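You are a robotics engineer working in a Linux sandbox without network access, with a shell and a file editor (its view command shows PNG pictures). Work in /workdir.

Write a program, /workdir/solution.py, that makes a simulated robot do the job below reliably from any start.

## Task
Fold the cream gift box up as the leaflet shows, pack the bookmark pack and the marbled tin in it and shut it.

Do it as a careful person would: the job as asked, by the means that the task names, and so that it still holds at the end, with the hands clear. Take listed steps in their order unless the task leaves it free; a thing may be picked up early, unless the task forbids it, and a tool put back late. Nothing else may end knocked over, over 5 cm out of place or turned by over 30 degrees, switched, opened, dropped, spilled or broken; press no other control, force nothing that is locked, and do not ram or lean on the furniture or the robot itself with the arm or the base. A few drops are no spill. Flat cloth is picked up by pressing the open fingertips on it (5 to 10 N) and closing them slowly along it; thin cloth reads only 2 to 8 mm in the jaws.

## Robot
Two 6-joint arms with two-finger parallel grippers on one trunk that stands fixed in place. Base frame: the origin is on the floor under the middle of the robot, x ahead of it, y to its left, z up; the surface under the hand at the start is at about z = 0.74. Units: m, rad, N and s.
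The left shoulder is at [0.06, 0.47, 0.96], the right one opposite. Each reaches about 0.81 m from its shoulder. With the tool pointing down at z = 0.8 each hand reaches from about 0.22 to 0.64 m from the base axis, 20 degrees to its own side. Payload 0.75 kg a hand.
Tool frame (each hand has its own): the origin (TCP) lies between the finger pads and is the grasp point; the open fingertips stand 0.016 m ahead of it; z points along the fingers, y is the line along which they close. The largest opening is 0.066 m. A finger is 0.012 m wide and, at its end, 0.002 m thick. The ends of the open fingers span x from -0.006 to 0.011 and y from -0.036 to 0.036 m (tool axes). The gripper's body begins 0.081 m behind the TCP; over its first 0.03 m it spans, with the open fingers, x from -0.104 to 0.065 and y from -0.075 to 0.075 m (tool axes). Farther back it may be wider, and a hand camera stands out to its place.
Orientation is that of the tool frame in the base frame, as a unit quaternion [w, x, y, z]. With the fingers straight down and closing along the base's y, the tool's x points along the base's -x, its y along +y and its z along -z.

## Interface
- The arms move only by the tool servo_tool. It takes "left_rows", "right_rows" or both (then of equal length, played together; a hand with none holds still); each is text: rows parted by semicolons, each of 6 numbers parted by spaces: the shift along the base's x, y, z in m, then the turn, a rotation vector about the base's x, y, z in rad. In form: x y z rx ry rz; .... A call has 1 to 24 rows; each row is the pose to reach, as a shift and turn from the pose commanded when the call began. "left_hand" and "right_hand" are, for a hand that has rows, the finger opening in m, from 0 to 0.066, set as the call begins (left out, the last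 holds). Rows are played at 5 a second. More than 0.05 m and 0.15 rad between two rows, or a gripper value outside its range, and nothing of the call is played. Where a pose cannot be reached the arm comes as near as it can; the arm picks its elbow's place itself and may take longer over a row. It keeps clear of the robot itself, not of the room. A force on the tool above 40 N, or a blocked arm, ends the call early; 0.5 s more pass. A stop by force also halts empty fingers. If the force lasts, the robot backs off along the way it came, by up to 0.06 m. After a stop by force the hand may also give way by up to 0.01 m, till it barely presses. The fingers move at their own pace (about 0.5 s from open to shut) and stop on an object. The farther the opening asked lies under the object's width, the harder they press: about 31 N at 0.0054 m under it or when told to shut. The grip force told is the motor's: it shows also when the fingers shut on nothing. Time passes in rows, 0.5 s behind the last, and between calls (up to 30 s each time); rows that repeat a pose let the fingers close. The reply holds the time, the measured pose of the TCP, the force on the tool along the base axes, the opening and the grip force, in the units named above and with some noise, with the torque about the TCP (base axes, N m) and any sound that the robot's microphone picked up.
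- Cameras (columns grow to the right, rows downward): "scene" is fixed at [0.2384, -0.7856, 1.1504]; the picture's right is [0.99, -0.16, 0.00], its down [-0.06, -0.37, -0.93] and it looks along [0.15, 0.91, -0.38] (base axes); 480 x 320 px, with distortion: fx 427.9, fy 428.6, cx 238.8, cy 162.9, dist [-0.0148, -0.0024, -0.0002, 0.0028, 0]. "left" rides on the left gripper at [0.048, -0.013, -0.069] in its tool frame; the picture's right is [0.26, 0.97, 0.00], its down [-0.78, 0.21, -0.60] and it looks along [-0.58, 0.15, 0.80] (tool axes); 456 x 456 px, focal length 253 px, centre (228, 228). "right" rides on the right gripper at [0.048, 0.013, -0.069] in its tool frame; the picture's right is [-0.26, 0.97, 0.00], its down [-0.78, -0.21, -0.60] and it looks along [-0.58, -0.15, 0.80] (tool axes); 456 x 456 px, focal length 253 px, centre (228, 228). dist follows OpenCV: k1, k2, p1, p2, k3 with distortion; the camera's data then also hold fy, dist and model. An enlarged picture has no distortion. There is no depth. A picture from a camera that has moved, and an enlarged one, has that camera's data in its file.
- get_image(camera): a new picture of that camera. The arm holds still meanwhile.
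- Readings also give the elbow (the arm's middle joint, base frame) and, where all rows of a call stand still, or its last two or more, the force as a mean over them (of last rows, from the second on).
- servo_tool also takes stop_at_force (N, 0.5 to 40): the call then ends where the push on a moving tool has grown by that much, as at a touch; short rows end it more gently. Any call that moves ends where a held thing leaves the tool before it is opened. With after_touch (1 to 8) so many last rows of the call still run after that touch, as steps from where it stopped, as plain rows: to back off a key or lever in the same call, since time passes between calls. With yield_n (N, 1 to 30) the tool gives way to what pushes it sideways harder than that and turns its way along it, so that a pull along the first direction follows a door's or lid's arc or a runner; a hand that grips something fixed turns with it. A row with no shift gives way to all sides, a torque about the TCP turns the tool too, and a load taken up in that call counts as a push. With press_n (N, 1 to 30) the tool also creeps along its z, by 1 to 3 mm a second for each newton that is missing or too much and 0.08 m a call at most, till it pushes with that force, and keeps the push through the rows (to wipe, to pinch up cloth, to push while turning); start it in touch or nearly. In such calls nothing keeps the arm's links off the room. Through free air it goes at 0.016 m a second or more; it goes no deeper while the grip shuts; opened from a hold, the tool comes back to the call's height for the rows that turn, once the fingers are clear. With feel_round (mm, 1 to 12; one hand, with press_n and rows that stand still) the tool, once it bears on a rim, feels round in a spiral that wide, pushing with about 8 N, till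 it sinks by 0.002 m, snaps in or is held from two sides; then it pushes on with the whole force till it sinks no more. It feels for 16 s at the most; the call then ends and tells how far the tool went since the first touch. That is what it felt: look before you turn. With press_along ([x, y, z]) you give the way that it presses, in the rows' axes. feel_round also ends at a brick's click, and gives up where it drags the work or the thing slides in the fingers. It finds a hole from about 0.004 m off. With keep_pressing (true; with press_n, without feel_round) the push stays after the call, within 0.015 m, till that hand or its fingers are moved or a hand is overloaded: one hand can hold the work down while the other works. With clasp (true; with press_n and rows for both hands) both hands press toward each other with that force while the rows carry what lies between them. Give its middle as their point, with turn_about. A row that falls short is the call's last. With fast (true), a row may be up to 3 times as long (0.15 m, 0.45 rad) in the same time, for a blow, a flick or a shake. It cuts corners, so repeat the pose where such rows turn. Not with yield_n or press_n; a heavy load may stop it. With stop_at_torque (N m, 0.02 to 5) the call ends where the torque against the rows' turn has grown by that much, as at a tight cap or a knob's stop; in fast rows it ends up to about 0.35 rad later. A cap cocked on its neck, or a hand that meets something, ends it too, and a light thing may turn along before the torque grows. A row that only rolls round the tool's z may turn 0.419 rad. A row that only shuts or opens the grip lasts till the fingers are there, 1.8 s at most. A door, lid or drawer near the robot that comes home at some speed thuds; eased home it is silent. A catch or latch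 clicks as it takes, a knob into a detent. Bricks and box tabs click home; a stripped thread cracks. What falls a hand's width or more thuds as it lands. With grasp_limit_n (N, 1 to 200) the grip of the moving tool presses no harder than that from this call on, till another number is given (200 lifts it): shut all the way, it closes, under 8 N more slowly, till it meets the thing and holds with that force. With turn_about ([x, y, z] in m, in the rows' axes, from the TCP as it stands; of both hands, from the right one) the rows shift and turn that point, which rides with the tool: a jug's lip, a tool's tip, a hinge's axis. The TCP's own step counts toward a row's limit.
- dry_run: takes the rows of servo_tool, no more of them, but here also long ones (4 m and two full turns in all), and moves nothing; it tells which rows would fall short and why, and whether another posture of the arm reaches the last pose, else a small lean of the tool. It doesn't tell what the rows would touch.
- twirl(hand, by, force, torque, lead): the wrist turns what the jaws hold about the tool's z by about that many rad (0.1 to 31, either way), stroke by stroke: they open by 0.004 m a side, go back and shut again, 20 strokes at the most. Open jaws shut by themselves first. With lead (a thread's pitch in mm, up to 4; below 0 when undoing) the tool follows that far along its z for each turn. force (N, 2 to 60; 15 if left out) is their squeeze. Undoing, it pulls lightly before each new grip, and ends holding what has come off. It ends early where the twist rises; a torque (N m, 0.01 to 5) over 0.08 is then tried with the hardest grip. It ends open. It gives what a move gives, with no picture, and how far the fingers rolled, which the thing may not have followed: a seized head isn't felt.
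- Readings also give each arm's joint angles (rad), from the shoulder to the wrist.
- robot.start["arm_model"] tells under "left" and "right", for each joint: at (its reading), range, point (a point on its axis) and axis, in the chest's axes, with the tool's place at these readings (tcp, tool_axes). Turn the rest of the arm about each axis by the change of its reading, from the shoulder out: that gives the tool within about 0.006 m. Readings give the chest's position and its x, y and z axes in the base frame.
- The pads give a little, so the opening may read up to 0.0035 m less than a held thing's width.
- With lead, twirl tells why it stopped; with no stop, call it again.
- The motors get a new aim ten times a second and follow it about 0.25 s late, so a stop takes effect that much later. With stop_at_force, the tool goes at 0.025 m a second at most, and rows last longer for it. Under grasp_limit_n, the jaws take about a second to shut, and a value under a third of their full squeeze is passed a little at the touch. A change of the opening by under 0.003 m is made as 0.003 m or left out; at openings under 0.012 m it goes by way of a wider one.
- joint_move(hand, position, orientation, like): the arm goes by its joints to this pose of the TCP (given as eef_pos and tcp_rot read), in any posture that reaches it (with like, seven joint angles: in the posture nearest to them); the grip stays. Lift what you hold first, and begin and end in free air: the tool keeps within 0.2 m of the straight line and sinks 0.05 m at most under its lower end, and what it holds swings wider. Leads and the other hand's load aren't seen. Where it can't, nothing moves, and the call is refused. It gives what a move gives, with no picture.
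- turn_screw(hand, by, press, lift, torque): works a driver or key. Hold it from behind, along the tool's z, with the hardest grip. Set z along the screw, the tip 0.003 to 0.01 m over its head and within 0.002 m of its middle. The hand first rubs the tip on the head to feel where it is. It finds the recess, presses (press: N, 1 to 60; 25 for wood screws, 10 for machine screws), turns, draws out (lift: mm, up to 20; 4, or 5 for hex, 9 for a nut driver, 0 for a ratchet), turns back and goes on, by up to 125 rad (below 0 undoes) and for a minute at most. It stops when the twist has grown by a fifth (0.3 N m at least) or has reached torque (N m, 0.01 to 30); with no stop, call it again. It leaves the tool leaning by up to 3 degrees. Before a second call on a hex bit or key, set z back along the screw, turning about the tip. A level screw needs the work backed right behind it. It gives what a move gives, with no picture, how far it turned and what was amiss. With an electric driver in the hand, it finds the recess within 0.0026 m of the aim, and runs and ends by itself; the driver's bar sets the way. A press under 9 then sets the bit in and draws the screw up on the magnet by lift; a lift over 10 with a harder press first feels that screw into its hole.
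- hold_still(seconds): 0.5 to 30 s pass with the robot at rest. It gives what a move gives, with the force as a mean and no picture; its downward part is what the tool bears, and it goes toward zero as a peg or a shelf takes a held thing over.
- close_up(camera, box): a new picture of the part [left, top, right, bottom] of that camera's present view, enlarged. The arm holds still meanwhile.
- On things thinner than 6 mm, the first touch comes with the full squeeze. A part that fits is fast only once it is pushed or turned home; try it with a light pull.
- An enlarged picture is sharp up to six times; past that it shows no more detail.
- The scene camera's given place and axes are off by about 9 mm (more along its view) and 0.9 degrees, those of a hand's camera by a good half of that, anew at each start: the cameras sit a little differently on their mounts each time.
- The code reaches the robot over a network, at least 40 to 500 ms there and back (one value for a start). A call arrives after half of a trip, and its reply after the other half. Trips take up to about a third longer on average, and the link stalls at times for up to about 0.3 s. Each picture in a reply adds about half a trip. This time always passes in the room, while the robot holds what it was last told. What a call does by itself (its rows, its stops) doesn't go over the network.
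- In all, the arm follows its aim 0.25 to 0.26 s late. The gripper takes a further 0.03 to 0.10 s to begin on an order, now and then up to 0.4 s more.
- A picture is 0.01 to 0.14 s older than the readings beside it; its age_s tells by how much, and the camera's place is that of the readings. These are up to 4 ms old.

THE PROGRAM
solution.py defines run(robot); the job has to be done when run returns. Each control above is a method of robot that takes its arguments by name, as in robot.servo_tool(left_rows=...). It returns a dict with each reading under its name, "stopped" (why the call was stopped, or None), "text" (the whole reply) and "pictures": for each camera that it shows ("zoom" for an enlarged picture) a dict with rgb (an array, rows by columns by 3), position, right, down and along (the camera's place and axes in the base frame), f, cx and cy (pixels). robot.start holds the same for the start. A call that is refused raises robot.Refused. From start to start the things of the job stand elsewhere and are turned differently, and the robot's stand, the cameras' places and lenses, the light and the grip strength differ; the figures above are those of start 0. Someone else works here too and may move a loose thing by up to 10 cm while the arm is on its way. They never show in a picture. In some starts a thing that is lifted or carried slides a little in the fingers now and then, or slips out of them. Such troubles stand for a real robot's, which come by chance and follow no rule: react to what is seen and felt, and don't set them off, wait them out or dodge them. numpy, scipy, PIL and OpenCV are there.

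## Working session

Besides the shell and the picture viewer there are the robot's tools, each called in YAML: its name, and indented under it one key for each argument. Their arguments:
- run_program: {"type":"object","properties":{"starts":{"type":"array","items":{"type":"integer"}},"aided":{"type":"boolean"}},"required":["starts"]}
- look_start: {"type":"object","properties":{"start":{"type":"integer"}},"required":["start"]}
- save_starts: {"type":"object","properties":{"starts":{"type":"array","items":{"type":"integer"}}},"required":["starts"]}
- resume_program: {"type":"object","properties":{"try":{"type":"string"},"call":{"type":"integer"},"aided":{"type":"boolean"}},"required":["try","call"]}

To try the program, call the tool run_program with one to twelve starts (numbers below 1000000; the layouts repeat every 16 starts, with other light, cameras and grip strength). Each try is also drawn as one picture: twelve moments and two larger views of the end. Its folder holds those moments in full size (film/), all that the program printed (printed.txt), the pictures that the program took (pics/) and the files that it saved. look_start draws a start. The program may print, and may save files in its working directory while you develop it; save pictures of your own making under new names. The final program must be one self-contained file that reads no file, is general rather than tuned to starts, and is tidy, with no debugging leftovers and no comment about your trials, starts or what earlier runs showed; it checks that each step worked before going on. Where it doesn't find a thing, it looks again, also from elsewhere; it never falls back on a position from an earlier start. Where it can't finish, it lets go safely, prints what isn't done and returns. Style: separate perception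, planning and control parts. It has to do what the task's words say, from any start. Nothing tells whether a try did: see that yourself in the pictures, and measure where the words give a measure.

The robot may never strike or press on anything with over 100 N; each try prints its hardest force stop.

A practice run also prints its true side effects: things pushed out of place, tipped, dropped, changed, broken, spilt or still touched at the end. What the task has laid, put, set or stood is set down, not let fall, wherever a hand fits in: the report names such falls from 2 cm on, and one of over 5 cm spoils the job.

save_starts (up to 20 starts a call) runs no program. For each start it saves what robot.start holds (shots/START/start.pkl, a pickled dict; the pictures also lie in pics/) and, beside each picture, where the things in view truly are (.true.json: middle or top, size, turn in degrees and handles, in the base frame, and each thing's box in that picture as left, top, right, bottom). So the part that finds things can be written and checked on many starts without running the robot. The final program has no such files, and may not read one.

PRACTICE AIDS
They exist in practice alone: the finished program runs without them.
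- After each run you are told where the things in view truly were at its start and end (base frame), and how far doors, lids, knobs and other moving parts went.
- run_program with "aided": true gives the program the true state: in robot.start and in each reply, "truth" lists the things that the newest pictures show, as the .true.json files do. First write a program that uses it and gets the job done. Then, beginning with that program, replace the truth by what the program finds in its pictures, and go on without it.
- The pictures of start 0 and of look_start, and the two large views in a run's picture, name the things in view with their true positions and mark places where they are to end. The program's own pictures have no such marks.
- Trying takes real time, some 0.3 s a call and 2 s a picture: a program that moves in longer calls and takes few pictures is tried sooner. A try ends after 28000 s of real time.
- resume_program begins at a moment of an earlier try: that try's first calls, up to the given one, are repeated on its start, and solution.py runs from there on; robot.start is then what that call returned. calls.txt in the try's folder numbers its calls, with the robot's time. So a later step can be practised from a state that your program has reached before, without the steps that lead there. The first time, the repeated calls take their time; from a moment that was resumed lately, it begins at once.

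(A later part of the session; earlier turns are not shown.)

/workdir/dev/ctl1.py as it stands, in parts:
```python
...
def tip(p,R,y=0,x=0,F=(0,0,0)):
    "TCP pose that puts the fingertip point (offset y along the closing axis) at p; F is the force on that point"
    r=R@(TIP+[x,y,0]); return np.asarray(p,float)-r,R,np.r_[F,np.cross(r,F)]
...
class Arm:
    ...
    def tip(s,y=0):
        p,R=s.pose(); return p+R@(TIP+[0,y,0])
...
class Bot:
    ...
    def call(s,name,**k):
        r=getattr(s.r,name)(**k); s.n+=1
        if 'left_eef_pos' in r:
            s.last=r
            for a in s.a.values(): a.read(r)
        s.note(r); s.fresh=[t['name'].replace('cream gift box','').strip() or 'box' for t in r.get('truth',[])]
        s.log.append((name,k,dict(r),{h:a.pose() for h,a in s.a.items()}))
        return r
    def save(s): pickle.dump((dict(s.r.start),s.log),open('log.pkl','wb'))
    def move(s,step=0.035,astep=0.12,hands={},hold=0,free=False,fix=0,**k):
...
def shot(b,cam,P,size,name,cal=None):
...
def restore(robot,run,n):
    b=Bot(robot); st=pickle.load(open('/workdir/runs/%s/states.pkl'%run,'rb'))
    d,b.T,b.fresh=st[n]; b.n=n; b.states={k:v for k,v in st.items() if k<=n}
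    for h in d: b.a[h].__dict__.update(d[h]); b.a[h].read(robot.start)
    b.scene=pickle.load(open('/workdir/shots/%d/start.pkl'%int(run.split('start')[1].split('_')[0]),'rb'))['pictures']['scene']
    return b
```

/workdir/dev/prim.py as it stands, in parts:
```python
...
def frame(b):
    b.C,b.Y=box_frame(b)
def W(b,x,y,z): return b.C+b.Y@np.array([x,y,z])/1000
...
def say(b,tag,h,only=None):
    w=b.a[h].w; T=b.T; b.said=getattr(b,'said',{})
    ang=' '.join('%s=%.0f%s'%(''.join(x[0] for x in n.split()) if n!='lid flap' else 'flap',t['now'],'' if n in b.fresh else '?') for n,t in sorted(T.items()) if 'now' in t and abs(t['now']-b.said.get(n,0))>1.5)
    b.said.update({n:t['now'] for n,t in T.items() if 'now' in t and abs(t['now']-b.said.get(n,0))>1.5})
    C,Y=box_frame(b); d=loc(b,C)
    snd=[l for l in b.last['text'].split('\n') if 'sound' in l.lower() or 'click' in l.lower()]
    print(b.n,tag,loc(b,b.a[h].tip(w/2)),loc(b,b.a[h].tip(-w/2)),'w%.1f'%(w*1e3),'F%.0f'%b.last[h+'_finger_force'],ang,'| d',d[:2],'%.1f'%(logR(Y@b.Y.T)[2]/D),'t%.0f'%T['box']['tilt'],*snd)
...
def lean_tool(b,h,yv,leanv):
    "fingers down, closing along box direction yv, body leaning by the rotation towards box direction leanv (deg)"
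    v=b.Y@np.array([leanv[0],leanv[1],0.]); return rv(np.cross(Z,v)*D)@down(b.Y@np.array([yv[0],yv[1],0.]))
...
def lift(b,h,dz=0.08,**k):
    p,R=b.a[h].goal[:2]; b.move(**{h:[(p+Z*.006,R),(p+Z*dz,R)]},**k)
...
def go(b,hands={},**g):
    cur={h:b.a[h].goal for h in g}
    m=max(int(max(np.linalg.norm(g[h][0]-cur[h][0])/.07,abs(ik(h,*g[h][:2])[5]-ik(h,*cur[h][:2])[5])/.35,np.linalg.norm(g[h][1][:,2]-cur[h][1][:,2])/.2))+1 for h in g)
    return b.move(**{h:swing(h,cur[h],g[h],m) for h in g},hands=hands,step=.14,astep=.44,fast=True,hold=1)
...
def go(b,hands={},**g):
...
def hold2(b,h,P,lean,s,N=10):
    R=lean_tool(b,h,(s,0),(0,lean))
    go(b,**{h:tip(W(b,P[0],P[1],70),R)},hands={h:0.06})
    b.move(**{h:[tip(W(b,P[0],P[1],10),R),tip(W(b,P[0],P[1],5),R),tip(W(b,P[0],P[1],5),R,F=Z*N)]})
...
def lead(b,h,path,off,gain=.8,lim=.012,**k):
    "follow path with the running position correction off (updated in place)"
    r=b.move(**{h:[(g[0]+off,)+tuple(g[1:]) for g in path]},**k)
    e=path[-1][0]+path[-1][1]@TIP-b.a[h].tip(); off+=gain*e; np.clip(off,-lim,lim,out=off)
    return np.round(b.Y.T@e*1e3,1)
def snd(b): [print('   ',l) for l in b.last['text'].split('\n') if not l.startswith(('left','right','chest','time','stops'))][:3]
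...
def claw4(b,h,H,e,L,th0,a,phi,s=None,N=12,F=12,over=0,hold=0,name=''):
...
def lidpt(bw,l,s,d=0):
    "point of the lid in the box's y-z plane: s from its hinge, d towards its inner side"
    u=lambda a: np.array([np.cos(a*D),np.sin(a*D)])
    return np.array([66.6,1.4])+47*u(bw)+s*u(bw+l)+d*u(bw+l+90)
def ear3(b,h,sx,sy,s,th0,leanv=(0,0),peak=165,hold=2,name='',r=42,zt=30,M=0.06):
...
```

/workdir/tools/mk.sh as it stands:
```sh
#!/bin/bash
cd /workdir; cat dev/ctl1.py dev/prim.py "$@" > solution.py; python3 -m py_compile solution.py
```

resume_program:
  try: "048_start12"
  call: 271
  aided: true

```text
start 12: the program ran to its end; ended at 463 s after 20 calls; force stops 0; side effects: keepsake flap is still touched; picture: runs/049_start12/film.png
truly, at the start (base frame, m): cream gift box middle [0.387, 0.029, 0.741], turned 2.0 degrees; bookmark pack middle [0.295, -0.261, 0.749], turned -161.0 degrees; cream gift box inside top [0.387, 0.031, 0.743], turned 2.0 degrees; marbled tin middle [0.39, -0.251, 0.75], turned 44.0 degrees; cream gift box back wall middle [0.384, 0.119, 0.741], turned to -0.0 degrees (shut 90.0, open 0.0); cream gift box left back ear middle [0.269, 0.115, 0.741], turned to 0.0 degrees (shut 90.0, open 0.0); cream gift box left side middle [0.272, 0.026, 0.741], turned to 0.0 degrees (shut 90.0, open 0.0); cream gift box lid middle [0.382, 0.204, 0.741], turned to -0.0 degrees (shut 90.0, open 0.0); cream gift box left lid wing middle [0.277, 0.204, 0.741], turned to 0.0 degrees (shut 90.0, open 0.0); cream gift box front wall middle [0.389, -0.061, 0.741], turned to -0.0 degrees (shut 90.0, open 0.0); cream gift box right back ear middle [0.499, 0.122, 0.741], turned to 0.0 degrees (shut 90.0, open 0.0);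 cream gift box left front ear middle [0.274, -0.067, 0.741], turned to -0.0 degrees (shut 90.0, open 0.0); cream gift box right side middle [0.502, 0.032, 0.741], turned to 0.0 degrees (shut 90.0, open 0.0); cream gift box inner wall middle [0.391, -0.115, 0.741], turned to 0.0 degrees (shut 90.0, open 0.0); cream gift box wall top middle [0.39, -0.088, 0.741], turned to -0.0 degrees (shut 90.0, open 0.0); cream gift box right lid wing middle [0.486, 0.21, 0.741], turned to 0.0 degrees (shut 90.0, open 0.0)
truly, at the end (base frame, m): cream gift box middle [0.402, -0.209, 0.768], turned -3.0 degrees; bookmark pack middle [0.295, -0.261, 0.749], turned -161.0 degrees; cream gift box inside top [0.402, -0.207, 0.768], turned -3.0 degrees; marbled tin middle [0.39, -0.265, 0.75], turned 41.0 degrees; cream gift box lid flap middle [0.412, 0.008, 0.794], turned to 103.3 degrees (shut 90.0, open 0.0); cream gift box back wall middle [0.406, -0.125, 0.743], turned to 26.3 degrees (shut 90.0, open 0.0); cream gift box lid middle [0.41, -0.042, 0.761], turned to 12.8 degrees (shut 90.0, open 0.0); cream gift box right back ear middle [0.471, -0.144, 0.764], turned to 88.8 degrees (shut 90.0, open 0.0); cream gift box left back ear middle [0.34, -0.137, 0.764], turned to 85.5 degrees (shut 90.0, open 0.0); cream gift box right lid wing middle [0.496, -0.048, 0.778], turned to 93.3 degrees (shut 90.0, open 0.0); cream gift box left lid wing middle [0.323, -0.04, 0.778], turned to 89.5 degrees (shut 90.0, open 0.0); cream gift box right side middle [0.495, -0.204, 0.789], turned to 89.1 degrees (shut 90.0, open 0.0); cream gift box left side middle [0.311, -0.196, 0.789], turned to 89.1 degrees (shut 90.0, open 0.0); cream gift box wall top middle [0.401, -0.249, 0.836], turned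 to 87.7 degrees (shut 90.0, open 0.0); cream gift box front wall middle [0.4, -0.261, 0.816], turned to 89.4 degrees (shut 90.0, open 0.0); leaflet middle [0.758, 0.05, 0.873], turned -86.0 degrees
truly, parts that move: cream gift box back wall turns from 90 (shut) to 0 (open) degrees: -0 at the start, -2.4 to 72.7 on the way, 26.3 at the end; cream gift box left back ear turns from 90 (shut) to 0 (open) degrees: 0 at the start, 0 to 157.2 on the way, 85.5 at the end; cream gift box left side turns from 90 (shut) to 0 (open) degrees: 0 at the start, 0 to 89.1 on the way, 89.1 at the end; cream gift box lid turns from 90 (shut) to 0 (open) degrees: -0 at the start, -0 to 31.9 on the way, 12.8 at the end; cream gift box left lid wing turns from 90 (shut) to 0 (open) degrees: 0 at the start, 0 to 89.7 on the way, 89.5 at the end; cream gift box front wall turns from 90 (shut) to 0 (open) degrees: -0 at the start, -0 to 89.6 on the way, 89.4 at the end; cream gift box right back ear turns from 90 (shut) to 0 (open) degrees: 0 at the start, 0 to 155.2 on the way, 88.8 at the end; cream gift box left front ear turns from 90 (shut) to 0 (open) degrees: -0 at the start, -0 to -0 on the way, -0 at the end
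278 hold [30.2 -7.7 10.4] [-29.5  -7.3  10. ] w59.7 F0 fw=89 iw=92 lbe=90 lfe=90? llw=90 ls=89 l=10 flap=96 rbe=89 rfe=90? rlw=93 rs=89 wt=88 | d [ 0.  -0.3] -0.0 t5
281 under [ -0.4 229.1   6. ] [ -0.5 185.6  45.2] w58.5 F0 bw=-2 | d [-0.3 -0.8] 0.1 t4
282 p50 [-0.3 -0.8  0.8] [  0.3 121.3 139.9] [  0.4  77.7 179.5] w58.9 F1 bw=42 l=32 | d [-0.1 -1.7] 0.0 t4
283 p80 [ 1.3  0.9 -1.8] [ -1.3  57.6 150.3] [ -1.2  14.2 189.5] w58.5 F1 bw=69 | d [-0.1 -1.9] 0.0 t3
284 V [-0.5 -2.1  1.8] [  0.4  50.2 145.5] [  0.5  25.9 162.4] w29.6 F1 bw=73 flap=107 | d [-0.1 -2.3] 0.2 t3
286 free [ -0.3  49.8 145. ] [ -0.2  25.4 161.8] w29.6 F0 bw=30 lbe=86 l=13 flap=96 | d [  -8.  -147.1] -1.3 t0
287 l45 [ 1.9 -1.   2.7] [ -1.9  -0.5 115.8] [ -1.9 -28.7 124.8] w29.6 F0 bw=28 flap=99 | d [  -6.6 -187.2] -1.2 t6
288 l68 [-0.8 -0.2  0.3] [  0.8 -20.9  85.1] [  0.7 -50.1  90.1] w29.6 F1 flap=105 | d [  -2.8 -224.1] -0.6 t17
290 l78 [-1.6  1.3 -0.4] [  1.6 -26.9  69.9] [  1.6 -56.   74.9] w29.6 F1  | d [  -2.2 -236.5] -0.3 t23
calls 291
```

```bash
cd /workdir; cat > dev/e22.py <<'EOF'
def run(robot):
    b=restore(robot,'048_start12',271); b.call('get_image',camera='scene'); h='left'; g='right'
    try:
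        frame(b)
        R=lambda t: lean_tool(b,h,(0,1),(0,t))
        go(b,left=tip(W(b,0,240,130),R(20))); lift(b,'right',.05); hold2(b,'right',(0,4),-30,1,12); say(b,'hold','right')
        frame(b); bw,l=b.T['back wall']['now'],b.T['lid']['now']
        u=lambda a: np.array([np.cos(a*D),np.sin(a*D)])
        def B(bw,l,t=43,e=24,f=0,back=0):
            be=bw+l; K=lidpt(bw,l,124.3,-1.4); a=max(be,110-t)
            p=K-e*u(a)+2*u(a-90)+[back,0]
            return tip(W(b,0,*p),R(t),F=b.Y@np.r_[0,f*u(be-90)])
        p=B(bw,l,back=25); go(b,left=(p[0]+Z*.08,p[1]),hands={h:0})
        b.move(left=[p,B(bw,l,back=5)],free=True); say(b,'under',h)
        off=np.zeros(3)
        e=lead(b,h,[B(x,min(28,l+x),f=1) for x in np.linspace(bw,50,8)],off); say(b,'p50 %s'%e,h)
        e=lead(b,h,[B(x,20,f=1) for x in np.linspace(56,80,5)],off,hold=10); say(b,'p80 %s'%e,h)
        e=lead(b,h,[B(80-50*x,20-8*x,f=1-x) for x in np.linspace(0,1,8)[1:]],off); say(b,'back %s'%e,h)
        b.move(left=B(30,12,back=30)); say(b,'rest',h)
        lift(b,g,.07); frame(b); bw,l=b.T['back wall']['now'],b.T['lid']['now']
        Rr=lean_tool(b,g,(0,1),(0,-40))
        go(b,right=tip(W(b,0,-64,80),Rr),hands={g:0})
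        b.move(right=[tip(W(b,0,-64,56),Rr)],free=True,step=.01); b.move(right=tip(W(b,0,-64,51.5),Rr,F=Z*12),hold=1); say(b,'top',g)
        off[:]=0
        e=lead(b,h,[B(bw,l,back=5)]+[B(bw+(82-bw)*x,l+(25-l)*x,f=1.5*x) for x in np.linspace(0,1,8)],off); say(b,'p82 %s'%e,h)
        e=lead(b,h,[B(82+8*min(1,2*x),25+25*x,41,f=1.7) for x in np.linspace(0,1,6)[1:]],off); say(b,'l50 %s'%e,h)
        e=lead(b,h,[B(90,50+18*x,40,f=1.7) for x in np.linspace(0,1,5)[1:]],off); say(b,'l68 %s'%e,h); say(b,'R',g)
        shot(b,'scene',W(b,0,-10,60),0.13,'68')
    finally: b.save()
EOF
tools/mk.sh dev/e22.py
```

```text
(no output)
```

resume_program:
  try: "048_start12"
  call: 271
  aided: true

```text
start 12: the program ran to its end; ended at 472 s after 23 calls; force stops 0; side effects: none; picture: runs/050_start12/film.png
truly, at the start (base frame, m): cream gift box middle [0.387, 0.029, 0.741], turned 2.0 degrees; bookmark pack middle [0.295, -0.261, 0.749], turned -161.0 degrees; cream gift box inside top [0.387, 0.031, 0.743], turned 2.0 degrees; marbled tin middle [0.39, -0.251, 0.75], turned 44.0 degrees; cream gift box back wall middle [0.384, 0.119, 0.741], turned to -0.0 degrees (shut 90.0, open 0.0); cream gift box left back ear middle [0.269, 0.115, 0.741], turned to 0.0 degrees (shut 90.0, open 0.0); cream gift box left side middle [0.272, 0.026, 0.741], turned to 0.0 degrees (shut 90.0, open 0.0); cream gift box lid middle [0.382, 0.204, 0.741], turned to -0.0 degrees (shut 90.0, open 0.0); cream gift box left lid wing middle [0.277, 0.204, 0.741], turned to 0.0 degrees (shut 90.0, open 0.0); cream gift box front wall middle [0.389, -0.061, 0.741], turned to -0.0 degrees (shut 90.0, open 0.0); cream gift box right back ear middle [0.499, 0.122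, 0.741], turned to 0.0 degrees (shut 90.0, open 0.0); cream gift box left front ear middle [0.274, -0.067, 0.741], turned to -0.0 degrees (shut 90.0, open 0.0); cream gift box right side middle [0.502, 0.032, 0.741], turned to 0.0 degrees (shut 90.0, open 0.0); cream gift box inner wall middle [0.391, -0.115, 0.741], turned to 0.0 degrees (shut 90.0, open 0.0); cream gift box wall top middle [0.39, -0.088, 0.741], turned to -0.0 degrees (shut 90.0, open 0.0); cream gift box right lid wing middle [0.486, 0.21, 0.741], turned to 0.0 degrees (shut 90.0, open 0.0)
truly, at the end (base frame, m): cream gift box middle [0.413, 0.025, 0.741], turned -2.0 degrees; bookmark pack middle [0.295, -0.261, 0.749], turned -161.0 degrees; cream gift box inside top [0.413, 0.027, 0.743], turned -2.0 degrees; marbled tin middle [0.39, -0.251, 0.75], turned 44.0 degrees; cream gift box wall top middle [0.41, -0.038, 0.789], turned to 87.1 degrees (shut 90.0, open 0.0); cream gift box front wall middle [0.41, -0.041, 0.765], turned to 89.4 degrees (shut 90.0, open 0.0); cream gift box inner wall middle [0.41, -0.034, 0.766], turned to 92.0 degrees (shut 90.0, open 0.0); cream gift box right side middle [0.504, 0.022, 0.765], turned to 89.0 degrees (shut 90.0, open 0.0); cream gift box left side middle [0.321, 0.029, 0.765], turned to 89.0 degrees (shut 90.0, open 0.0); cream gift box right back ear middle [0.481, 0.086, 0.765], turned to 88.9 degrees (shut 90.0, open 0.0); cream gift box left back ear middle [0.35, 0.092, 0.765], turned to 89.6 degrees (shut 90.0, open 0.0); cream gift box back wall middle [0.416, 0.115, 0.745], turned to 7.6 degrees (shut 90.0, open 0.0); cream gift box lid middle [0.42, 0.194, 0.774], turned to 18.0 degrees (shut 90.0, open 0.0); cream gift box right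 lid wing middle [0.505, 0.186, 0.791], turned to 93.3 degrees (shut 90.0, open 0.0); cream gift box left lid wing middle [0.332, 0.193, 0.791], turned to 89.5 degrees (shut 90.0, open 0.0); cream gift box lid flap middle [0.422, 0.241, 0.818], turned to 90.1 degrees (shut 90.0, open 0.0)
truly, parts that move: cream gift box back wall turns from 90 (shut) to 0 (open) degrees: -0 at the start, -0.6 to 31.7 on the way, 7.6 at the end; cream gift box left back ear turns from 90 (shut) to 0 (open) degrees: 0 at the start, 0 to 89.8 on the way, 89.6 at the end; cream gift box left side turns from 90 (shut) to 0 (open) degrees: 0 at the start, 0 to 89.1 on the way, 89 at the end; cream gift box lid turns from 90 (shut) to 0 (open) degrees: -0 at the start, -0 to 57.9 on the way, 18 at the end; cream gift box left lid wing turns from 90 (shut) to 0 (open) degrees: 0 at the start, 0 to 89.5 on the way, 89.5 at the end; cream gift box front wall turns from 90 (shut) to 0 (open) degrees: -0 at the start, -0 to 89.4 on the way, 89.4 at the end; cream gift box right back ear turns from 90 (shut) to 0 (open) degrees: 0 at the start, 0 to 89.4 on the way, 88.9 at the end; cream gift box left front ear turns from 90 (shut) to 0 (open) degrees: -0 at the start, -0 to -0 on the way, -0 at the end
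278 hold [30.1  3.9  5.6] [-29.6   4.    5.4] w59.7 F0 fw=89 iw=92 lbe=90 lfe=90? llw=90 ls=89 l=10 flap=96 rbe=89 rfe=90? rlw=93 rs=89 wt=87 | d [0. 0.] 0.0 t0
281 under [  4.  247.7   0.1] [  4.  247.7   0.1] w0.0 F23  | d [0. 0.] 0.0 t0
282 p50 [ 5.3 12.1  6.5] [ -5.3 108.9 128.3] [ -5.3 108.9 128.3] w0.0 F22 bw=32 l=58 | d [ 0.6 -0.8] 0.4 t0
283 p80 [ 2.3  6.8 -6.8] [ -2.3  53.9 153.9] [ -2.3  53.9 153.9] w0.0 F22 bw=7 l=19 | d [ 0.6 -0.8] 0.4 t0
284 back [ 0.8 -0.4  1.5] [ -0.8 193.5  82.7] [ -0.8 193.5  82.7] w0.0 F23 l=17 | d [ 0.6 -0.8] 0.4 t0
285 rest [ -7.7 212.   77.6] [ -7.7 212.   77.6] w0.0 F23 bw=4 l=14 flap=89 | d [ 0.6 -0.8] 0.4 t0
290 top [ -7.9 -73.5  31.8] [ -7.9 -73.5  31.8] w0.0 F26 bw=6 l=17 | d [-0.   0.2] -0.2 t4
291 p82 [ 9.4 16.9 -0.5] [ -9.4  30.1 145.4] [ -9.4  30.1 145.4] w0.0 F23 bw=8 | d [ 0.  -0.2] 0.0 t0
292 l50 [-0.   2.9  0.3] [  0.  -10.9 115.2] [  0.  -10.9 115.2] w0.0 F23  | d [ 0.  -0.2] 0.0 t0
293 l68 [-0.7  2.1  1.2] [  0.7 -27.2  88. ] [  0.7 -27.2  88. ] w0.0 F23  | d [ 0.  -0.2] 0.0 t0
293 R [ -8.6 -75.   30.1] [ -8.6 -75.   30.1] w0.0 F25  | d [ 0.  -0.2] 0.0 t0
calls 294
```

```bash
cd /workdir; cat > dev/e23.py <<'EOF'
def run(robot):
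    b=restore(robot,'050_start12',278); b.call('get_image',camera='scene'); h='left'; g='right'
    try:
        frame(b); bw,l=b.T['back wall']['now'],b.T['lid']['now']
        u=lambda a: np.array([np.cos(a*D),np.sin(a*D)])
        G=lambda bw,l,f=0,z=0: tip(W(b,-87,*(lidpt(bw,l,92,22)+[0,z])),lean_tool(b,h,(1,0),(0,min(0,62-bw-l)*.6)),F=b.Y@np.r_[0,f*u(bw+l-80)])
        go(b,left=G(bw,l,z=40),hands={h:.03}); b.move(left=G(bw,l),free=True,step=.015)
        b.move(left=G(bw,l),hands={h:0},hold=5,grasp_limit_n=12); say(b,'pinch',h)
        off=np.zeros(3)
        e=lead(b,h,[G(x,l+4,1) for x in np.linspace(bw,40,7)[1:]],off); say(b,'p40 %s'%e,h)
        e=lead(b,h,[G(x,l+4,1) for x in np.linspace(40,76,7)[1:]],off,hold=10); say(b,'p76 %s'%e,h)
        e=lead(b,h,[G(76-36*x,l+4-4*x,1-x) for x in np.linspace(0,1,7)[1:]],off); say(b,'back %s'%e,h)
        p,Rl=b.a[h].goal[:2]; b.move(left=[(p,Rl)]*2+[(p+Z*.05,Rl)],hands={h:.02},grasp_limit_n=200); say(b,'rest',h)
        lift(b,g,.07); frame(b); bw,l=b.T['back wall']['now'],b.T['lid']['now']
        R=lambda t: lean_tool(b,h,(0,1),(0,t))
        def B(bw,l,s,t=42,f=0,back=0):
            be=bw+l; K=lidpt(bw,l,124.3,-1.4); a=max(be,110-t)
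            p=K-(124.3-s)*u(a)+2*u(a-90)+[back,0]
            return tip(W(b,0,*p),R(t),F=b.Y@np.r_[0,f*u(be-90)])
        Rr=lean_tool(b,g,(0,1),(0,-40)); p=B(bw,l,85,back=25)
        go(b,right=tip(W(b,0,-56,80),Rr),left=(p[0]+Z*.09,p[1]),hands={g:0,h:0})
        b.move(right=[tip(W(b,0,-56,55),Rr)],left=p,free=True,step=.015); say(b,'above',g)
        b.move(right=[tip(W(b,0,-56,49),Rr),tip(W(b,0,-56,49),Rr,F=Z*4),tip(W(b,0,-56,49),Rr,F=Z*12)],hold=1); say(b,'top',g)
        off[:]=0
        e=lead(b,h,[B(bw,l,85,back=5)]+[B(bw+(80-bw)*x,l+(25-l)*x,85+5*x,f=1.2*x) for x in np.linspace(0,1,8)],off); say(b,'p80 %s'%e,h)
        e=lead(b,h,[B(80+10*min(1,2*x),25+22*x,90+8*x,41,f=1.5) for x in np.linspace(0,1,6)[1:]],off); say(b,'l47 %s'%e,h)
        e=lead(b,h,[B(90,47+12*x,98+2*x,40,f=1.5) for x in np.linspace(0,1,4)[1:]],off); say(b,'l59 %s'%e,h); say(b,'R',g)
        shot(b,'scene',W(b,0,-10,60),0.13,'59')
    finally: b.save()
EOF
tools/mk.sh dev/e23.py
```

```text
(no output)
```

resume_program:
  try: "050_start12"
  call: 278
  aided: true

```text
start 12: the program ran to its end; ended at 475 s after 18 calls; force stops 0; side effects: keepsake roll is still touched; keepsake lid is still touched; picture: runs/051_start12/film.png
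truly, at the start (base frame, m): cream gift box middle [0.387, 0.029, 0.741], turned 2.0 degrees; bookmark pack middle [0.295, -0.261, 0.749], turned -161.0 degrees; cream gift box inside top [0.387, 0.031, 0.743], turned 2.0 degrees; marbled tin middle [0.39, -0.251, 0.75], turned 44.0 degrees; cream gift box back wall middle [0.384, 0.119, 0.741], turned to -0.0 degrees (shut 90.0, open 0.0); cream gift box left back ear middle [0.269, 0.115, 0.741], turned to 0.0 degrees (shut 90.0, open 0.0); cream gift box left side middle [0.272, 0.026, 0.741], turned to 0.0 degrees (shut 90.0, open 0.0); cream gift box lid middle [0.382, 0.204, 0.741], turned to -0.0 degrees (shut 90.0, open 0.0); cream gift box left lid wing middle [0.277, 0.204, 0.741], turned to 0.0 degrees (shut 90.0, open 0.0); cream gift box front wall middle [0.389, -0.061, 0.741], turned to -0.0 degrees (shut 90.0, open 0.0); cream gift box right back ear middle [0.499, 0.122, 0.741], turned to 0.0 degrees (shut 90.0, open 0.0); cream gift box left front ear middle [0.274, -0.067, 0.741], turned to -0.0 degrees (shut 90.0, open 0.0); cream gift box right side middle [0.502, 0.032, 0.741], turned to 0.0 degrees (shut 90.0, open 0.0); cream gift box inner wall middle [0.391, -0.115, 0.741], turned to 0.0 degrees (shut 90.0, open 0.0); cream gift box wall top middle [0.39, -0.088, 0.741], turned to -0.0 degrees (shut 90.0, open 0.0); cream gift box right lid wing middle [0.486, 0.21, 0.741], turned to 0.0 degrees (shut 90.0, open 0.0)
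truly, at the end (base frame, m): cream gift box middle [0.414, 0.026, 0.743], turned -4.0 degrees; bookmark pack middle [0.295, -0.261, 0.749], turned -161.0 degrees; cream gift box inside top [0.414, 0.028, 0.745], turned -4.0 degrees; marbled tin middle [0.39, -0.251, 0.75], turned 44.0 degrees; cream gift box wall top middle [0.41, -0.038, 0.788], turned to 89.8 degrees (shut 90.0, open 0.0); cream gift box front wall middle [0.41, -0.041, 0.765], turned to 90.5 degrees (shut 90.0, open 0.0); cream gift box lid middle [0.415, 0.038, 0.824], turned to 56.3 degrees (shut 90.0, open 0.0); cream gift box inner wall middle [0.41, -0.034, 0.765], turned to 89.3 degrees (shut 90.0, open 0.0); cream gift box lid flap middle [0.411, -0.022, 0.839], turned to 96.1 degrees (shut 90.0, open 0.0); cream gift box left lid wing middle [0.327, 0.033, 0.811], turned to 88.2 degrees (shut 90.0, open 0.0); cream gift box back wall middle [0.418, 0.092, 0.769], turned to 90.5 degrees (shut 90.0, open 0.0); cream gift box right side middle [0.505, 0.019, 0.767], turned to 89.3 degrees (shut 90.0, open 0.0); cream gift box left side middle [0.322, 0.031, 0.767], turned to 89.3 degrees (shut 90.0, open 0.0); cream gift box right back ear middle [0.483, 0.084, 0.769], turned to 90.1 degrees (shut 90.0, open 0.0); cream gift box left back ear middle [0.353, 0.093, 0.769], turned to 90.1 degrees (shut 90.0, open 0.0); leaflet middle [0.758, 0.05, 0.873], turned -86.0 degrees
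truly, parts that move: cream gift box back wall turns from 90 (shut) to 0 (open) degrees: -0 at the start, -0.6 to 90.5 on the way, 90.5 at the end; cream gift box left back ear turns from 90 (shut) to 0 (open) degrees: 0 at the start, 0 to 90.1 on the way, 90.1 at the end; cream gift box left side turns from 90 (shut) to 0 (open) degrees: 0 at the start, 0 to 89.3 on the way, 89.3 at the end; cream gift box lid turns from 90 (shut) to 0 (open) degrees: -0 at the start, -0 to 56.3 on the way, 56.3 at the end; cream gift box left lid wing turns from 90 (shut) to 0 (open) degrees: 0 at the start, 0 to 90.3 on the way, 88.2 at the end; cream gift box front wall turns from 90 (shut) to 0 (open) degrees: -0 at the start, -0 to 90.5 on the way, 90.5 at the end; cream gift box right back ear turns from 90 (shut) to 0 (open) degrees: 0 at the start, 0 to 90.1 on the way, 90.1 at the end; cream gift box left front ear turns from 90 (shut) to 0 (open) degrees: -0 at the start, -0 to -0 on the way, -0 at the end
283 pinch [-87.3 202.7  35.6] [-89.3 202.7  35.6] w2.0 F33 fw=89 iw=92 lbe=90 lfe=90? llw=89 ls=89 l=9 flap=96 rbe=89 rfe=90? rlw=93 rs=89 wt=87 | d [-0.1  0.7] 0.3 t0
284 p40 [ 1.7 -2.7  1.5] [-87.3 142.1 117.2] [-90.  142.1 117.2] w2.7 F12 bw=40 llw=88 flap=93 | d [-0.   0.6] 0.2 t0
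285 p76 [1.8 1.  0.1] [-87.6  55.4 139. ] [-89.9  55.4 139. ] w2.3 F12 bw=76 flap=96 | d [-0.   0.6] 0.2 t0
286 back [0.  4.3 0.5] [-85.9 141.1 115.5] [-88.2 141.1 115.6] w2.3 F12 bw=34 llw=90 l=18 | d [-0.   0.8] 0.0 t0
287 rest [-75.1 144.4 165.8] [-95.4 144.6 165.9] w20.3 F0 llw=88 l=12 | d [2.  0.3] -1.6 t0
291 above [ -1.2 -57.2  53.8] [ -1.2 -57.2  53.8] w0.0 F26  | d [0. 0.] 0.0 t0
292 top [ -0.9 -57.   49.2] [ -0.9 -57.   49.2] w0.0 F25  | d [0. 0.] 0.0 t0
293 p80 [ 1.1  0.6 -0.2] [ -1.1  54.1 135.7] [ -1.1  54.1 135.7] w0.0 F23 bw=81 iw=90 l=22 wt=89 | d [0. 0.] 0.0 t1
294 l47 [-1.6 -3.2  2.1] [  1.6   0.4 115.6] [  1.6   0.4 115.6] w0.0 F23 bw=90 l=44 | d [0.2 0. ] 0.1 t2
295 l59 [-2.1 -1.6  0. ] [  2.1 -15.7 102.8] [  2.1 -15.7 102.8] w0.0 F24 l=56 | d [0.2 0. ] 0.1 t2
295 R [ -0.9 -57.4  48.8] [ -0.9 -57.4  48.8] w0.0 F25  | d [0.2 0. ] 0.1 t2
calls 296
```

```bash
cd /workdir; cat > dev/e24.py <<'EOF'
def run(robot):
    b=restore(robot,'051_start12',295); b.call('get_image',camera='scene'); h='left'; g='right'
    try:
        frame(b)
        u=lambda a: np.array([np.cos(a*D),np.sin(a*D)])
        R=lambda t: lean_tool(b,h,(0,1),(0,t))
        def B(l,s,t=40,f=0):
            return tip(W(b,0,*lidpt(90,l,s,-3.4)),R(t),F=b.Y@np.r_[0,f*u(l)])
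        Rr=lean_tool(b,g,(0,1),(0,-40)); off=np.zeros(3)
        e=lead(b,h,[B(61,100,f=1.5)],off); say(b,'l61 %s'%e,h)
        b.move(right=tip(W(b,0,-56,49),Rr,-.007,F=Z*8),hands={g:.014},hold=1); say(b,'horn',g)
        e=lead(b,h,[B(x,101,f=1.5) for x in (65,69,73,76)],off); say(b,'l76 %s'%e,h); snd(b)
        shot(b,'scene',W(b,0,-20,50),0.12,'76')
        p=tip(W(b,0,-56,49),Rr,-.007)[0]
        b.move(right=[(p+b.Y@[0,-.004,.005],Rr),(p+b.Y@[0,-.03,.015],Rr),(p+b.Y@[0,-.08,.05],Rr)],hands={g:.008}); say(b,'R out',g)
        e=lead(b,h,[B(x,102,f=1.5) for x in (80,84,88)],off); say(b,'l88 %s'%e,h); snd(b)
        e=lead(b,h,[B(90,103,f=10)],off,hold=5); say(b,'l90 %s'%e,h); snd(b)
        shot(b,'scene',W(b,0,-20,50),0.12,'90')
        b.move(left=[B(90,103,f=0),B(86,103)]); say(b,'ease',h); snd(b)
        b.move(left=[B(75,103)]); say(b,'ease',h); snd(b)
        b.call('hold_still',seconds=10); say(b,'10s',h); snd(b)
        shot(b,'scene',W(b,0,-20,50),0.12,'end')
    finally: b.save()
EOF
tools/mk.sh dev/e24.py
```

```text
(no output)
```

resume_program:
  try: "051_start12"
  call: 295
  aided: true

```text
start 12: the program ran to its end; ended at 496 s after 13 calls; force stops 0; side effects: keepsake lid is still touched; picture: runs/052_start12/film.png
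truly, at the start (base frame, m): cream gift box middle [0.387, 0.029, 0.741], turned 2.0 degrees; bookmark pack middle [0.295, -0.261, 0.749], turned -161.0 degrees; cream gift box inside top [0.387, 0.031, 0.743], turned 2.0 degrees; marbled tin middle [0.39, -0.251, 0.75], turned 44.0 degrees; cream gift box back wall middle [0.384, 0.119, 0.741], turned to -0.0 degrees (shut 90.0, open 0.0); cream gift box left back ear middle [0.269, 0.115, 0.741], turned to 0.0 degrees (shut 90.0, open 0.0); cream gift box left side middle [0.272, 0.026, 0.741], turned to 0.0 degrees (shut 90.0, open 0.0); cream gift box lid middle [0.382, 0.204, 0.741], turned to -0.0 degrees (shut 90.0, open 0.0); cream gift box left lid wing middle [0.277, 0.204, 0.741], turned to 0.0 degrees (shut 90.0, open 0.0); cream gift box front wall middle [0.389, -0.061, 0.741], turned to -0.0 degrees (shut 90.0, open 0.0); cream gift box right back ear middle [0.499, 0.122, 0.741], turned to 0.0 degrees (shut 90.0, open 0.0); cream gift box left front ear middle [0.274, -0.067, 0.741], turned to -0.0 degrees (shut 90.0, open 0.0); cream gift box right side middle [0.502, 0.032, 0.741], turned to 0.0 degrees (shut 90.0, open 0.0); cream gift box inner wall middle [0.391, -0.115, 0.741], turned to 0.0 degrees (shut 90.0, open 0.0); cream gift box wall top middle [0.39, -0.088, 0.741], turned to -0.0 degrees (shut 90.0, open 0.0); cream gift box right lid wing middle [0.486, 0.21, 0.741], turned to 0.0 degrees (shut 90.0, open 0.0)
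truly, at the end (base frame, m): cream gift box middle [0.411, 0.015, 0.741], turned -6.0 degrees; bookmark pack middle [0.295, -0.261, 0.749], turned -161.0 degrees; cream gift box inside top [0.411, 0.017, 0.743], turned -6.0 degrees; marbled tin middle [0.39, -0.251, 0.75], turned 44.0 degrees; cream gift box lid middle [0.412, 0.026, 0.805], turned to 78.9 degrees (shut 90.0, open 0.0); cream gift box lid flap middle [0.406, -0.036, 0.802], turned to 95.8 degrees (shut 90.0, open 0.0); cream gift box wall top middle [0.405, -0.048, 0.788], turned to 92.9 degrees (shut 90.0, open 0.0); cream gift box inner wall middle [0.405, -0.044, 0.765], turned to 86.2 degrees (shut 90.0, open 0.0); cream gift box front wall middle [0.405, -0.051, 0.765], turned to 89.4 degrees (shut 90.0, open 0.0); cream gift box right lid wing middle [0.497, 0.01, 0.789], turned to 93.3 degrees (shut 90.0, open 0.0); cream gift box back wall middle [0.418, 0.083, 0.765], turned to 85.8 degrees (shut 90.0, open 0.0); cream gift box left lid wing middle [0.324, 0.027, 0.789], turned to 88.1 degrees (shut 90.0, open 0.0); cream gift box right side middle [0.502, 0.006, 0.765], turned to 89.5 degrees (shut 90.0, open 0.0); cream gift box left side middle [0.32, 0.024, 0.765], turned to 89.5 degrees (shut 90.0, open 0.0); cream gift box right back ear middle [0.482, 0.072, 0.765], turned to 89.3 degrees (shut 90.0, open 0.0); leaflet middle [0.758, 0.05, 0.873], turned -86.0 degrees
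truly, parts that move: cream gift box back wall turns from 90 (shut) to 0 (open) degrees: -0 at the start, -0 to 90.6 on the way, 85.8 at the end; cream gift box left back ear turns from 90 (shut) to 0 (open) degrees: 0 at the start, 0 to 90.3 on the way, 89.5 at the end; cream gift box left side turns from 90 (shut) to 0 (open) degrees: 0 at the start, 0 to 89.6 on the way, 89.5 at the end; cream gift box lid turns from 90 (shut) to 0 (open) degrees: -0 at the start, -0 to 92.7 on the way, 78.9 at the end; cream gift box left lid wing turns from 90 (shut) to 0 (open) degrees: 0 at the start, 0 to 90.3 on the way, 88.1 at the end; cream gift box front wall turns from 90 (shut) to 0 (open) degrees: -0 at the start, -0 to 90.5 on the way, 89.4 at the end; cream gift box right back ear turns from 90 (shut) to 0 (open) degrees: 0 at the start, 0 to 90.3 on the way, 89.3 at the end; cream gift box left front ear turns from 90 (shut) to 0 (open) degrees: -0 at the start, -0 to -0 on the way, -0 at the end
297 l61 [-1.6 -2.   0.5] [  1.6 -17.2  99.4] [  1.6 -17.2  99.4] w0.0 F23 bw=90 fw=90 iw=89 lbe=90 lfe=90? llw=88 ls=89 l=58 flap=96 rbe=90 rfe=90? rlw=93 rs=89 wt=90 | d [0. 0.] 0.0 t1
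298 horn [ -0.7 -51.   55.8] [ -0.7 -58.8  49.4] w10.1 F0 flap=100 | d [ 0.4 -3. ] -0.1 t0
299 l76 [-4.4 -2.4 -1.8] [  4.4 -28.2  78. ] [  4.4 -28.2  78. ] w0.0 F23 iw=86 l=72 flap=122 wt=93 | d [ 3.3 -4.4] -0.5 t0
301 R out [  -2.5 -129.8   98.9] [  -2.6 -135.1   94.4] w7.0 F0 flap=97 | d [ -2.  -13.4] -2.0 t0
302 l88 [3.7 2.4 1. ] [ -3.7 -37.6  54.4] [ -3.7 -37.6  54.4] w0.0 F24 l=87 | d [ -2.4 -12.8] -1.8 t0
303 l90 [ 5.7 -1.5  7.3] [ -5.7 -34.9  44.5] [ -5.7 -34.9  44.5] w0.0 F23 l=93 | d [-4.4 -9.9] -2.3 t0
305 ease [ -3.9 -34.8  51.7] [ -3.9 -34.8  51.7] w0.0 F24 l=89 | d [-3.4 -9.6] -2.1 t0
306 ease [ -2.1 -30.   72.2] [ -2.1 -30.   72.2] w0.0 F23 bw=86 l=80 | d [ -2.1 -11.2] -2.0 t0
307 10s [ -2.2 -29.   73.8] [ -2.2 -29.   73.8] w0.0 F23  | d [ -2.1 -11.2] -2.0 t0
calls 308
```

```bash
cd /workdir
cat > dev/e25.py <<'EOF'
def run(robot):
    b=restore(robot,'044_start12',211); b.call('get_image',camera='scene'); h='left'; g='right'
    try:
        claw4(b,h,(0,236.5),(0,1),39,b.T['lid flap']['now'],24,46,N=12,name='flap')
        for nm,H,e in (('left lid wing',(-87,185),(-1,0)),('right lid wing',(87,185),(1,0))):
            claw4(b,h,H,e,39,b.T[nm]['now'],33,46,N=16,over=22,hold=2,name=nm)
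        frame(b); Rr=lean_tool(b,g,(-1,0),(0,-35))
        go(b,right=tip(W(b,0,-58,80),Rr),hands={g:.06})
        b.move(right=[tip(W(b,0,-58,58),Rr)],free=True,step=.01); b.move(right=[tip(W(b,0,-58,52),Rr),tip(W(b,0,-58,52),Rr,F=Z*12)],hold=1)
        ear3(b,h,-1,1,-1,b.T['left back ear']['now'],name='lbe',peak=166)
        ear3(b,h,1,1,-1,b.T['right back ear']['now'],(0,15),name='rbe',peak=166)
        frame(b); go(b,left=tip(W(b,-87,200,110),lean_tool(b,h,(1,0),(0,0)))); lift(b,g,.05); hold2(b,g,(0,4),-30,1,12)
        frame(b); bw,l=b.T['back wall']['now'],b.T['lid']['now']
        u=lambda a: np.array([np.cos(a*D),np.sin(a*D)])
        G=lambda bw,l,f=0,z=0: tip(W(b,-87,*(lidpt(bw,l,92,22)+[0,z])),lean_tool(b,h,(1,0),(0,min(0,62-bw-l)*.6)),F=b.Y@np.r_[0,f*u(bw+l-80)])
        go(b,left=G(bw,l,z=40),hands={h:.03}); b.move(left=G(bw,l),free=True,step=.015)
        b.move(left=G(bw,l),hands={h:0},hold=5,grasp_limit_n=12); say(b,'pinch',h)
        off=np.zeros(3)
        e=lead(b,h,[G(x,l+x/5,1) for x in np.linspace(bw,40,7)[1:]],off); say(b,'p40 %s'%e,h)
        e=lead(b,h,[G(x,l+8,1) for x in np.linspace(40,80,7)[1:]],off,hold=10); say(b,'p80 %s'%e,h)
        e=lead(b,h,[G(80-38*x,l+8-6*x,1-x) for x in np.linspace(0,1,7)[1:]],off); say(b,'back %s'%e,h)
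        p,Rl=b.a[h].goal[:2]; b.move(left=[(p,Rl)]*2+[(p+Z*.05,Rl)],hands={h:.02},grasp_limit_n=200); say(b,'rest',h)
        lift(b,g,.07); frame(b); bw,l=b.T['back wall']['now'],b.T['lid']['now']
        R=lambda t: lean_tool(b,h,(0,1),(0,t))
        def A(bw,l,s,t=42,f=0,back=0):
            be=bw+l; K=lidpt(bw,l,124.3,-1.4); a=max(be,110-t)
            p=K-(124.3-s)*u(a)+2*u(a-90)+[back,0]
            return tip(W(b,0,*p),R(t),-.032,F=b.Y@np.r_[0,f*u(be-90)])
        Rr=lean_tool(b,g,(0,1),(0,-50)); p=A(bw,l,85,back=25)
        go(b,right=tip(W(b,0,-56,80),Rr),left=(p[0]+Z*.09,p[1]),hands={g:0,h:.064})
        b.move(right=[tip(W(b,0,-56,55),Rr)],left=p,free=True,step=.015); say(b,'above',g)
        b.move(right=[tip(W(b,0,-56,49),Rr),tip(W(b,0,-56,49),Rr,F=Z*4),tip(W(b,0,-56,49),Rr,F=Z*13)],hold=1); say(b,'top',g)
        off[:]=0
        e=lead(b,h,[A(bw,l,85,back=5)]+[A(bw+(82-bw)*x,l+(22-l)*x,85+3*x,f=1.2*x) for x in np.linspace(0,1,8)],off); say(b,'p82 %s'%e,h)
        e=lead(b,h,[A(82+8*min(1,3*x),22+28*x,88-36*x,42-7*x,f=1.5+1.5*x) for x in np.linspace(0,1,8)[1:]],off); say(b,'l50 %s'%e,h)
        e=lead(b,h,[A(90,50+12*x,52+4*x,35,f=3) for x in np.linspace(0,1,4)[1:]],off); say(b,'l62 %s'%e,h); say(b,'R',g)
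        shot(b,'scene',W(b,0,-10,60),0.13,'62')
    finally: b.save()
EOF
tools/mk.sh dev/e25.py
```

```text
(no output)
```

resume_program:
  try: "044_start12"
  call: 211
  aided: true

```text
start 12: the program ran to its end; ended at 456 s after 70 calls; force stops 0; side effects: keepsake lid is still touched; keepsake roll is still touched; keepsake flap is still touched; picture: runs/053_start12/film.png
truly, at the start (base frame, m): cream gift box middle [0.387, 0.029, 0.741], turned 2.0 degrees; bookmark pack middle [0.295, -0.261, 0.749], turned -161.0 degrees; cream gift box inside top [0.387, 0.031, 0.743], turned 2.0 degrees; marbled tin middle [0.39, -0.251, 0.75], turned 44.0 degrees; cream gift box back wall middle [0.384, 0.119, 0.741], turned to -0.0 degrees (shut 90.0, open 0.0); cream gift box left back ear middle [0.269, 0.115, 0.741], turned to 0.0 degrees (shut 90.0, open 0.0); cream gift box left side middle [0.272, 0.026, 0.741], turned to 0.0 degrees (shut 90.0, open 0.0); cream gift box lid middle [0.382, 0.204, 0.741], turned to -0.0 degrees (shut 90.0, open 0.0); cream gift box left lid wing middle [0.277, 0.204, 0.741], turned to 0.0 degrees (shut 90.0, open 0.0); cream gift box front wall middle [0.389, -0.061, 0.741], turned to -0.0 degrees (shut 90.0, open 0.0); cream gift box right back ear middle [0.499, 0.122, 0.741], turned to 0.0 degrees (shut 90.0, open 0.0); cream gift box left front ear middle [0.274, -0.067, 0.741], turned to -0.0 degrees (shut 90.0, open 0.0); cream gift box right side middle [0.502, 0.032, 0.741], turned to 0.0 degrees (shut 90.0, open 0.0); cream gift box inner wall middle [0.391, -0.115, 0.741], turned to 0.0 degrees (shut 90.0, open 0.0); cream gift box wall top middle [0.39, -0.088, 0.741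], turned to -0.0 degrees (shut 90.0, open 0.0); cream gift box right lid wing middle [0.486, 0.21, 0.741], turned to 0.0 degrees (shut 90.0, open 0.0)
truly, at the end (base frame, m): cream gift box middle [0.416, 0.018, 0.741], turned -3.0 degrees; bookmark pack middle [0.295, -0.261, 0.749], turned -161.0 degrees; cream gift box inside top [0.416, 0.02, 0.743], turned -3.0 degrees; marbled tin middle [0.39, -0.251, 0.75], turned 44.0 degrees; cream gift box wall top middle [0.412, -0.045, 0.789], turned to 87.6 degrees (shut 90.0, open 0.0); cream gift box front wall middle [0.411, -0.049, 0.765], turned to 89.7 degrees (shut 90.0, open 0.0); cream gift box inner wall middle [0.412, -0.041, 0.766], turned to 91.5 degrees (shut 90.0, open 0.0); cream gift box lid middle [0.416, 0.03, 0.818], turned to 60.5 degrees (shut 90.0, open 0.0); cream gift box lid flap middle [0.412, -0.041, 0.842], turned to 46.8 degrees (shut 90.0, open 0.0); cream gift box back wall middle [0.42, 0.084, 0.765], turned to 90.5 degrees (shut 90.0, open 0.0); cream gift box right front ear middle [0.474, -0.049, 0.765], turned to 89.6 degrees (shut 90.0, open 0.0); cream gift box left front ear middle [0.349, -0.041, 0.765], turned to 89.6 degrees (shut 90.0, open 0.0); cream gift box right back ear middle [0.485, 0.077, 0.765], turned to 90.3 degrees (shut 90.0, open 0.0); cream gift box left back ear middle [0.354, 0.085, 0.765], turned to 90.4 degrees (shut 90.0, open 0.0); cream gift box right lid wing middle [0.501, 0.014, 0.804], turned to 94.4 degrees (shut 90.0, open 0.0); cream gift box left lid wing middle [0.329, 0.025, 0.804], turned to 89.7 degrees (shut 90.0, open 0.0)
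truly, parts that move: cream gift box back wall turns from 90 (shut) to 0 (open) degrees: -0 at the start, -0.4 to 90.5 on the way, 90.5 at the end; cream gift box left back ear turns from 90 (shut) to 0 (open) degrees: 0 at the start, 0 to 159.1 on the way, 90.4 at the end; cream gift box left side turns from 90 (shut) to 0 (open) degrees: 0 at the start, 0 to 88.8 on the way, 88.8 at the end; cream gift box lid turns from 90 (shut) to 0 (open) degrees: -0 at the start, -0.4 to 60.5 on the way, 60.5 at the end; cream gift box left lid wing turns from 90 (shut) to 0 (open) degrees: 0 at the start, 0 to 161.6 on the way, 89.7 at the end; cream gift box front wall turns from 90 (shut) to 0 (open) degrees: -0 at the start, -0 to 90.5 on the way, 89.7 at the end; cream gift box right back ear turns from 90 (shut) to 0 (open) degrees: 0 at the start, 0 to 157.2 on the way, 90.3 at the end; cream gift box left front ear turns from 90 (shut) to 0 (open) degrees: -0 at the start, -0 to 90.6 on the way, 89.6 at the end
9 188.9   1.4] [ 54.7 188.8   1.5] w40.2 F2  | d [-0.7  0.5] 0.1 t0
233   roll [ 60.6 187.    9.1] [ 55.4 187.    3.9] w7.4 F22 rlw=164 | d [-0.5  0.5] 0.2 t0
234   over [ 60.5 187.    9. ] [ 55.4 187.    3.7] w7.4 F21  | d [-0.5  0.5] 0.2 t0
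237   loose [ 94.2 186.2  18.6] [ 56.2 186.3  11.6] w38.6 F0 rlw=95 | d [-2.2  0.5] 0.1 t0
238   open [106.3 185.5  57.5] [ 56.  185.6  57.2] w50.3 F0  | d [-2.2  0.5] 0.1 t0
246 lbe fork [-50.9  77.2  31.2] [-49.6  72.3  31.1] w5.1 F0  | d [ 0.1 -0. ] -0.1 t0
247   turned [ 3.3  1.6 -0.1] [-72.2  26.1  30.1] [-76.6  23.6  30.2] w5.1 F1 lbe=155 | d [0.3 0. ] -0.0 t0
248   peak [-4.5 -1.   1.9] [-74.9  24.   28.1] [-78.7  23.   28.1] w3.9 F3 lbe=159 | d [0.3 0. ] -0.0 t0
249   back [-50.6  63.9  24.9] [-50.8  60.8  24.9] w3.1 F0 lbe=91 | d [ 0.1 -0. ] -0.1 t0
250   open [-49.5  75.7  70.8] [-50.4  50.3  70.6] w25.4 F0  | d [0.3 0. ] -0.0 t0
254 rbe fork [51.6 76.9 26.5] [50.  68.5 26.4] w8.6 F0  | d [-0. -0.] -0.1 t0
255   turned [ 0.3 -0.1  1.6] [68.9 27.6 28.4] [72.7 25.5 28.4] w4.3 F0 rbe=150 | d [-0.1  0.2] -0.1 t0
256   peak [3.9 3.8 1.4] [75.4 19.2 28.7] [79.5 18.  28.6] w4.3 F3 rbe=157 | d [ 2.9 -0.9] -1.3 t0
STOP stopped in row 5 (left hand): the held thing left the tool; the commanded pose is now the measured one []
257   back [62.  30.2 29.2] [64.7 27.8 29.3] w3.5 F1 rbe=136 | d [ 2.8 -0.8] -1.1 t0
258   open [48.8 74.4 69.8] [49.7 49.8 69.6] w24.6 F0 rbe=90 | d [ 2.8 -0.8] -1.1 t0
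268 pinch [-86.2 207.8  21.9] [-88.5 207.8  21.9] w2.3 F14 llw=90 | d [0.2 0.3] 0.0 t0
269 p40 [ 0.1 -1.4  2. ] [-86.  149.2 112.7] [-88.3 149.2 112.7] w2.3 F13 bw=40 | d [0.1 0.4] -0.0 t0
270 p80 [-0.4 -1.4  0.3] [-85.5  57.3 140.1] [-87.8  57.3 140.1] w2.3 F12 bw=81 | d [0.3 0.4] 0.1 t0
271 back [-0.1  3.3 -0.9] [-85.7 149.1 113.5] [-88.  149.1 113.5] w2.3 F13 bw=39 | d [0.5 0.4] 0.1 t0
272 rest [-77.8 150.2 161.9] [-98.1 150.2 162.1] w20.3 F0 bw=34 | d [0.7 0.4] -0.0 t0
276 above [  0.2 -55.8  54.9] [  0.2 -55.8  54.9] w0.0 F23  | d [0.1 0. ] -0.0 t0
277 top [  0.9 -55.   49.8] [  0.9 -55.   49.8] w0.0 F23 iw=96 wt=83 | d [0.  0.8] -0.0 t0
278 p82 [ 0.5  1.4 -0.3] [ -0.5 101.2  91.8] [ -0.4  53.9 134.3] w63.6 F0 bw=90 iw=93 l=8 wt=86 | d [0.2 0.9] -0.2 t1
279 l50 [ 1.4  2.8 -1.6] [-1.2 78.6 49.3] [-1.5 26.2 86.1] w64.0 F1 l=48 | d [0.4 0.8] -0.4 t0
280 l62 [ 1.2 -0.4  2.3] [-1.  71.6 38.7] [-1.5 19.2 75.5] w64.0 F0 l=60 | d [0.4 0.8] -0.4 t0
280 R [  1.1 -54.8  49.3] [  1.1 -54.8  49.3] w0.0 F23  | d [0.4 0.8] -0.4 t0
calls 281
```

```bash
cd /workdir; cat > dev/e26.py <<'EOF'
def run(robot):
    b=restore(robot,'053_start12',280); b.call('get_image',camera='scene'); h='left'; g='right'
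    try:
        frame(b); u=lambda a: np.array([np.cos(a*D),np.sin(a*D)])
        A=lambda l,s,f=0,fy=0: tip(W(b,0,*lidpt(90,l,s,-3.4)),lean_tool(b,h,(0,1),(0,35)),-.032,F=b.Y@np.r_[0,f*u(l)+[fy,0]])
        Rr=lambda t: lean_tool(b,g,(0,1),(0,-t))
        P=lambda y,z,t: tip(W(b,0,y,z),Rr(t))
        def Fl(l,f,r=27,out=3.4,F=0):
            a=90+l+f; return tip(W(b,0,*(lidpt(90,l,122.9)+r*u(a)+out*u(a-90))),Rr(40),F=b.Y@np.r_[0,F*u(a-90)])
        b.move(right=[P(-57,52,50),P(-64,54,50),P(-100,58,50),P(-110,120,45),Fl(62,47,out=16)],left=A(63,54,3)); say(b,'R over',g); say(b,'L',h)
        off=np.zeros(3)
        e=lead(b,g,[Fl(63,f,F=(f-47)/14) for f in (47,57,67,77)],off); say(b,'f77 %s'%e,g); say(b,'L',h)
        e=lead(b,g,[Fl(63,f,F=(f-47)/14) for f in (87,97,104)],off); say(b,'f104 %s'%e,g); say(b,'L',h)
        shot(b,'scene',W(b,0,-30,60),0.1,'f')
        e=lead(b,g,[Fl(l,106,F=4) for l in (66,69,72,75)],off,left=[A(l,53,2,2) for l in (66,69,72,75)]); say(b,'l75 %s'%e,g); say(b,'L',h)
        shot(b,'scene',W(b,0,-30,60),0.1,'75')
    finally: b.save()
EOF
tools/mk.sh dev/e26.py
```

```text
(no output)
```

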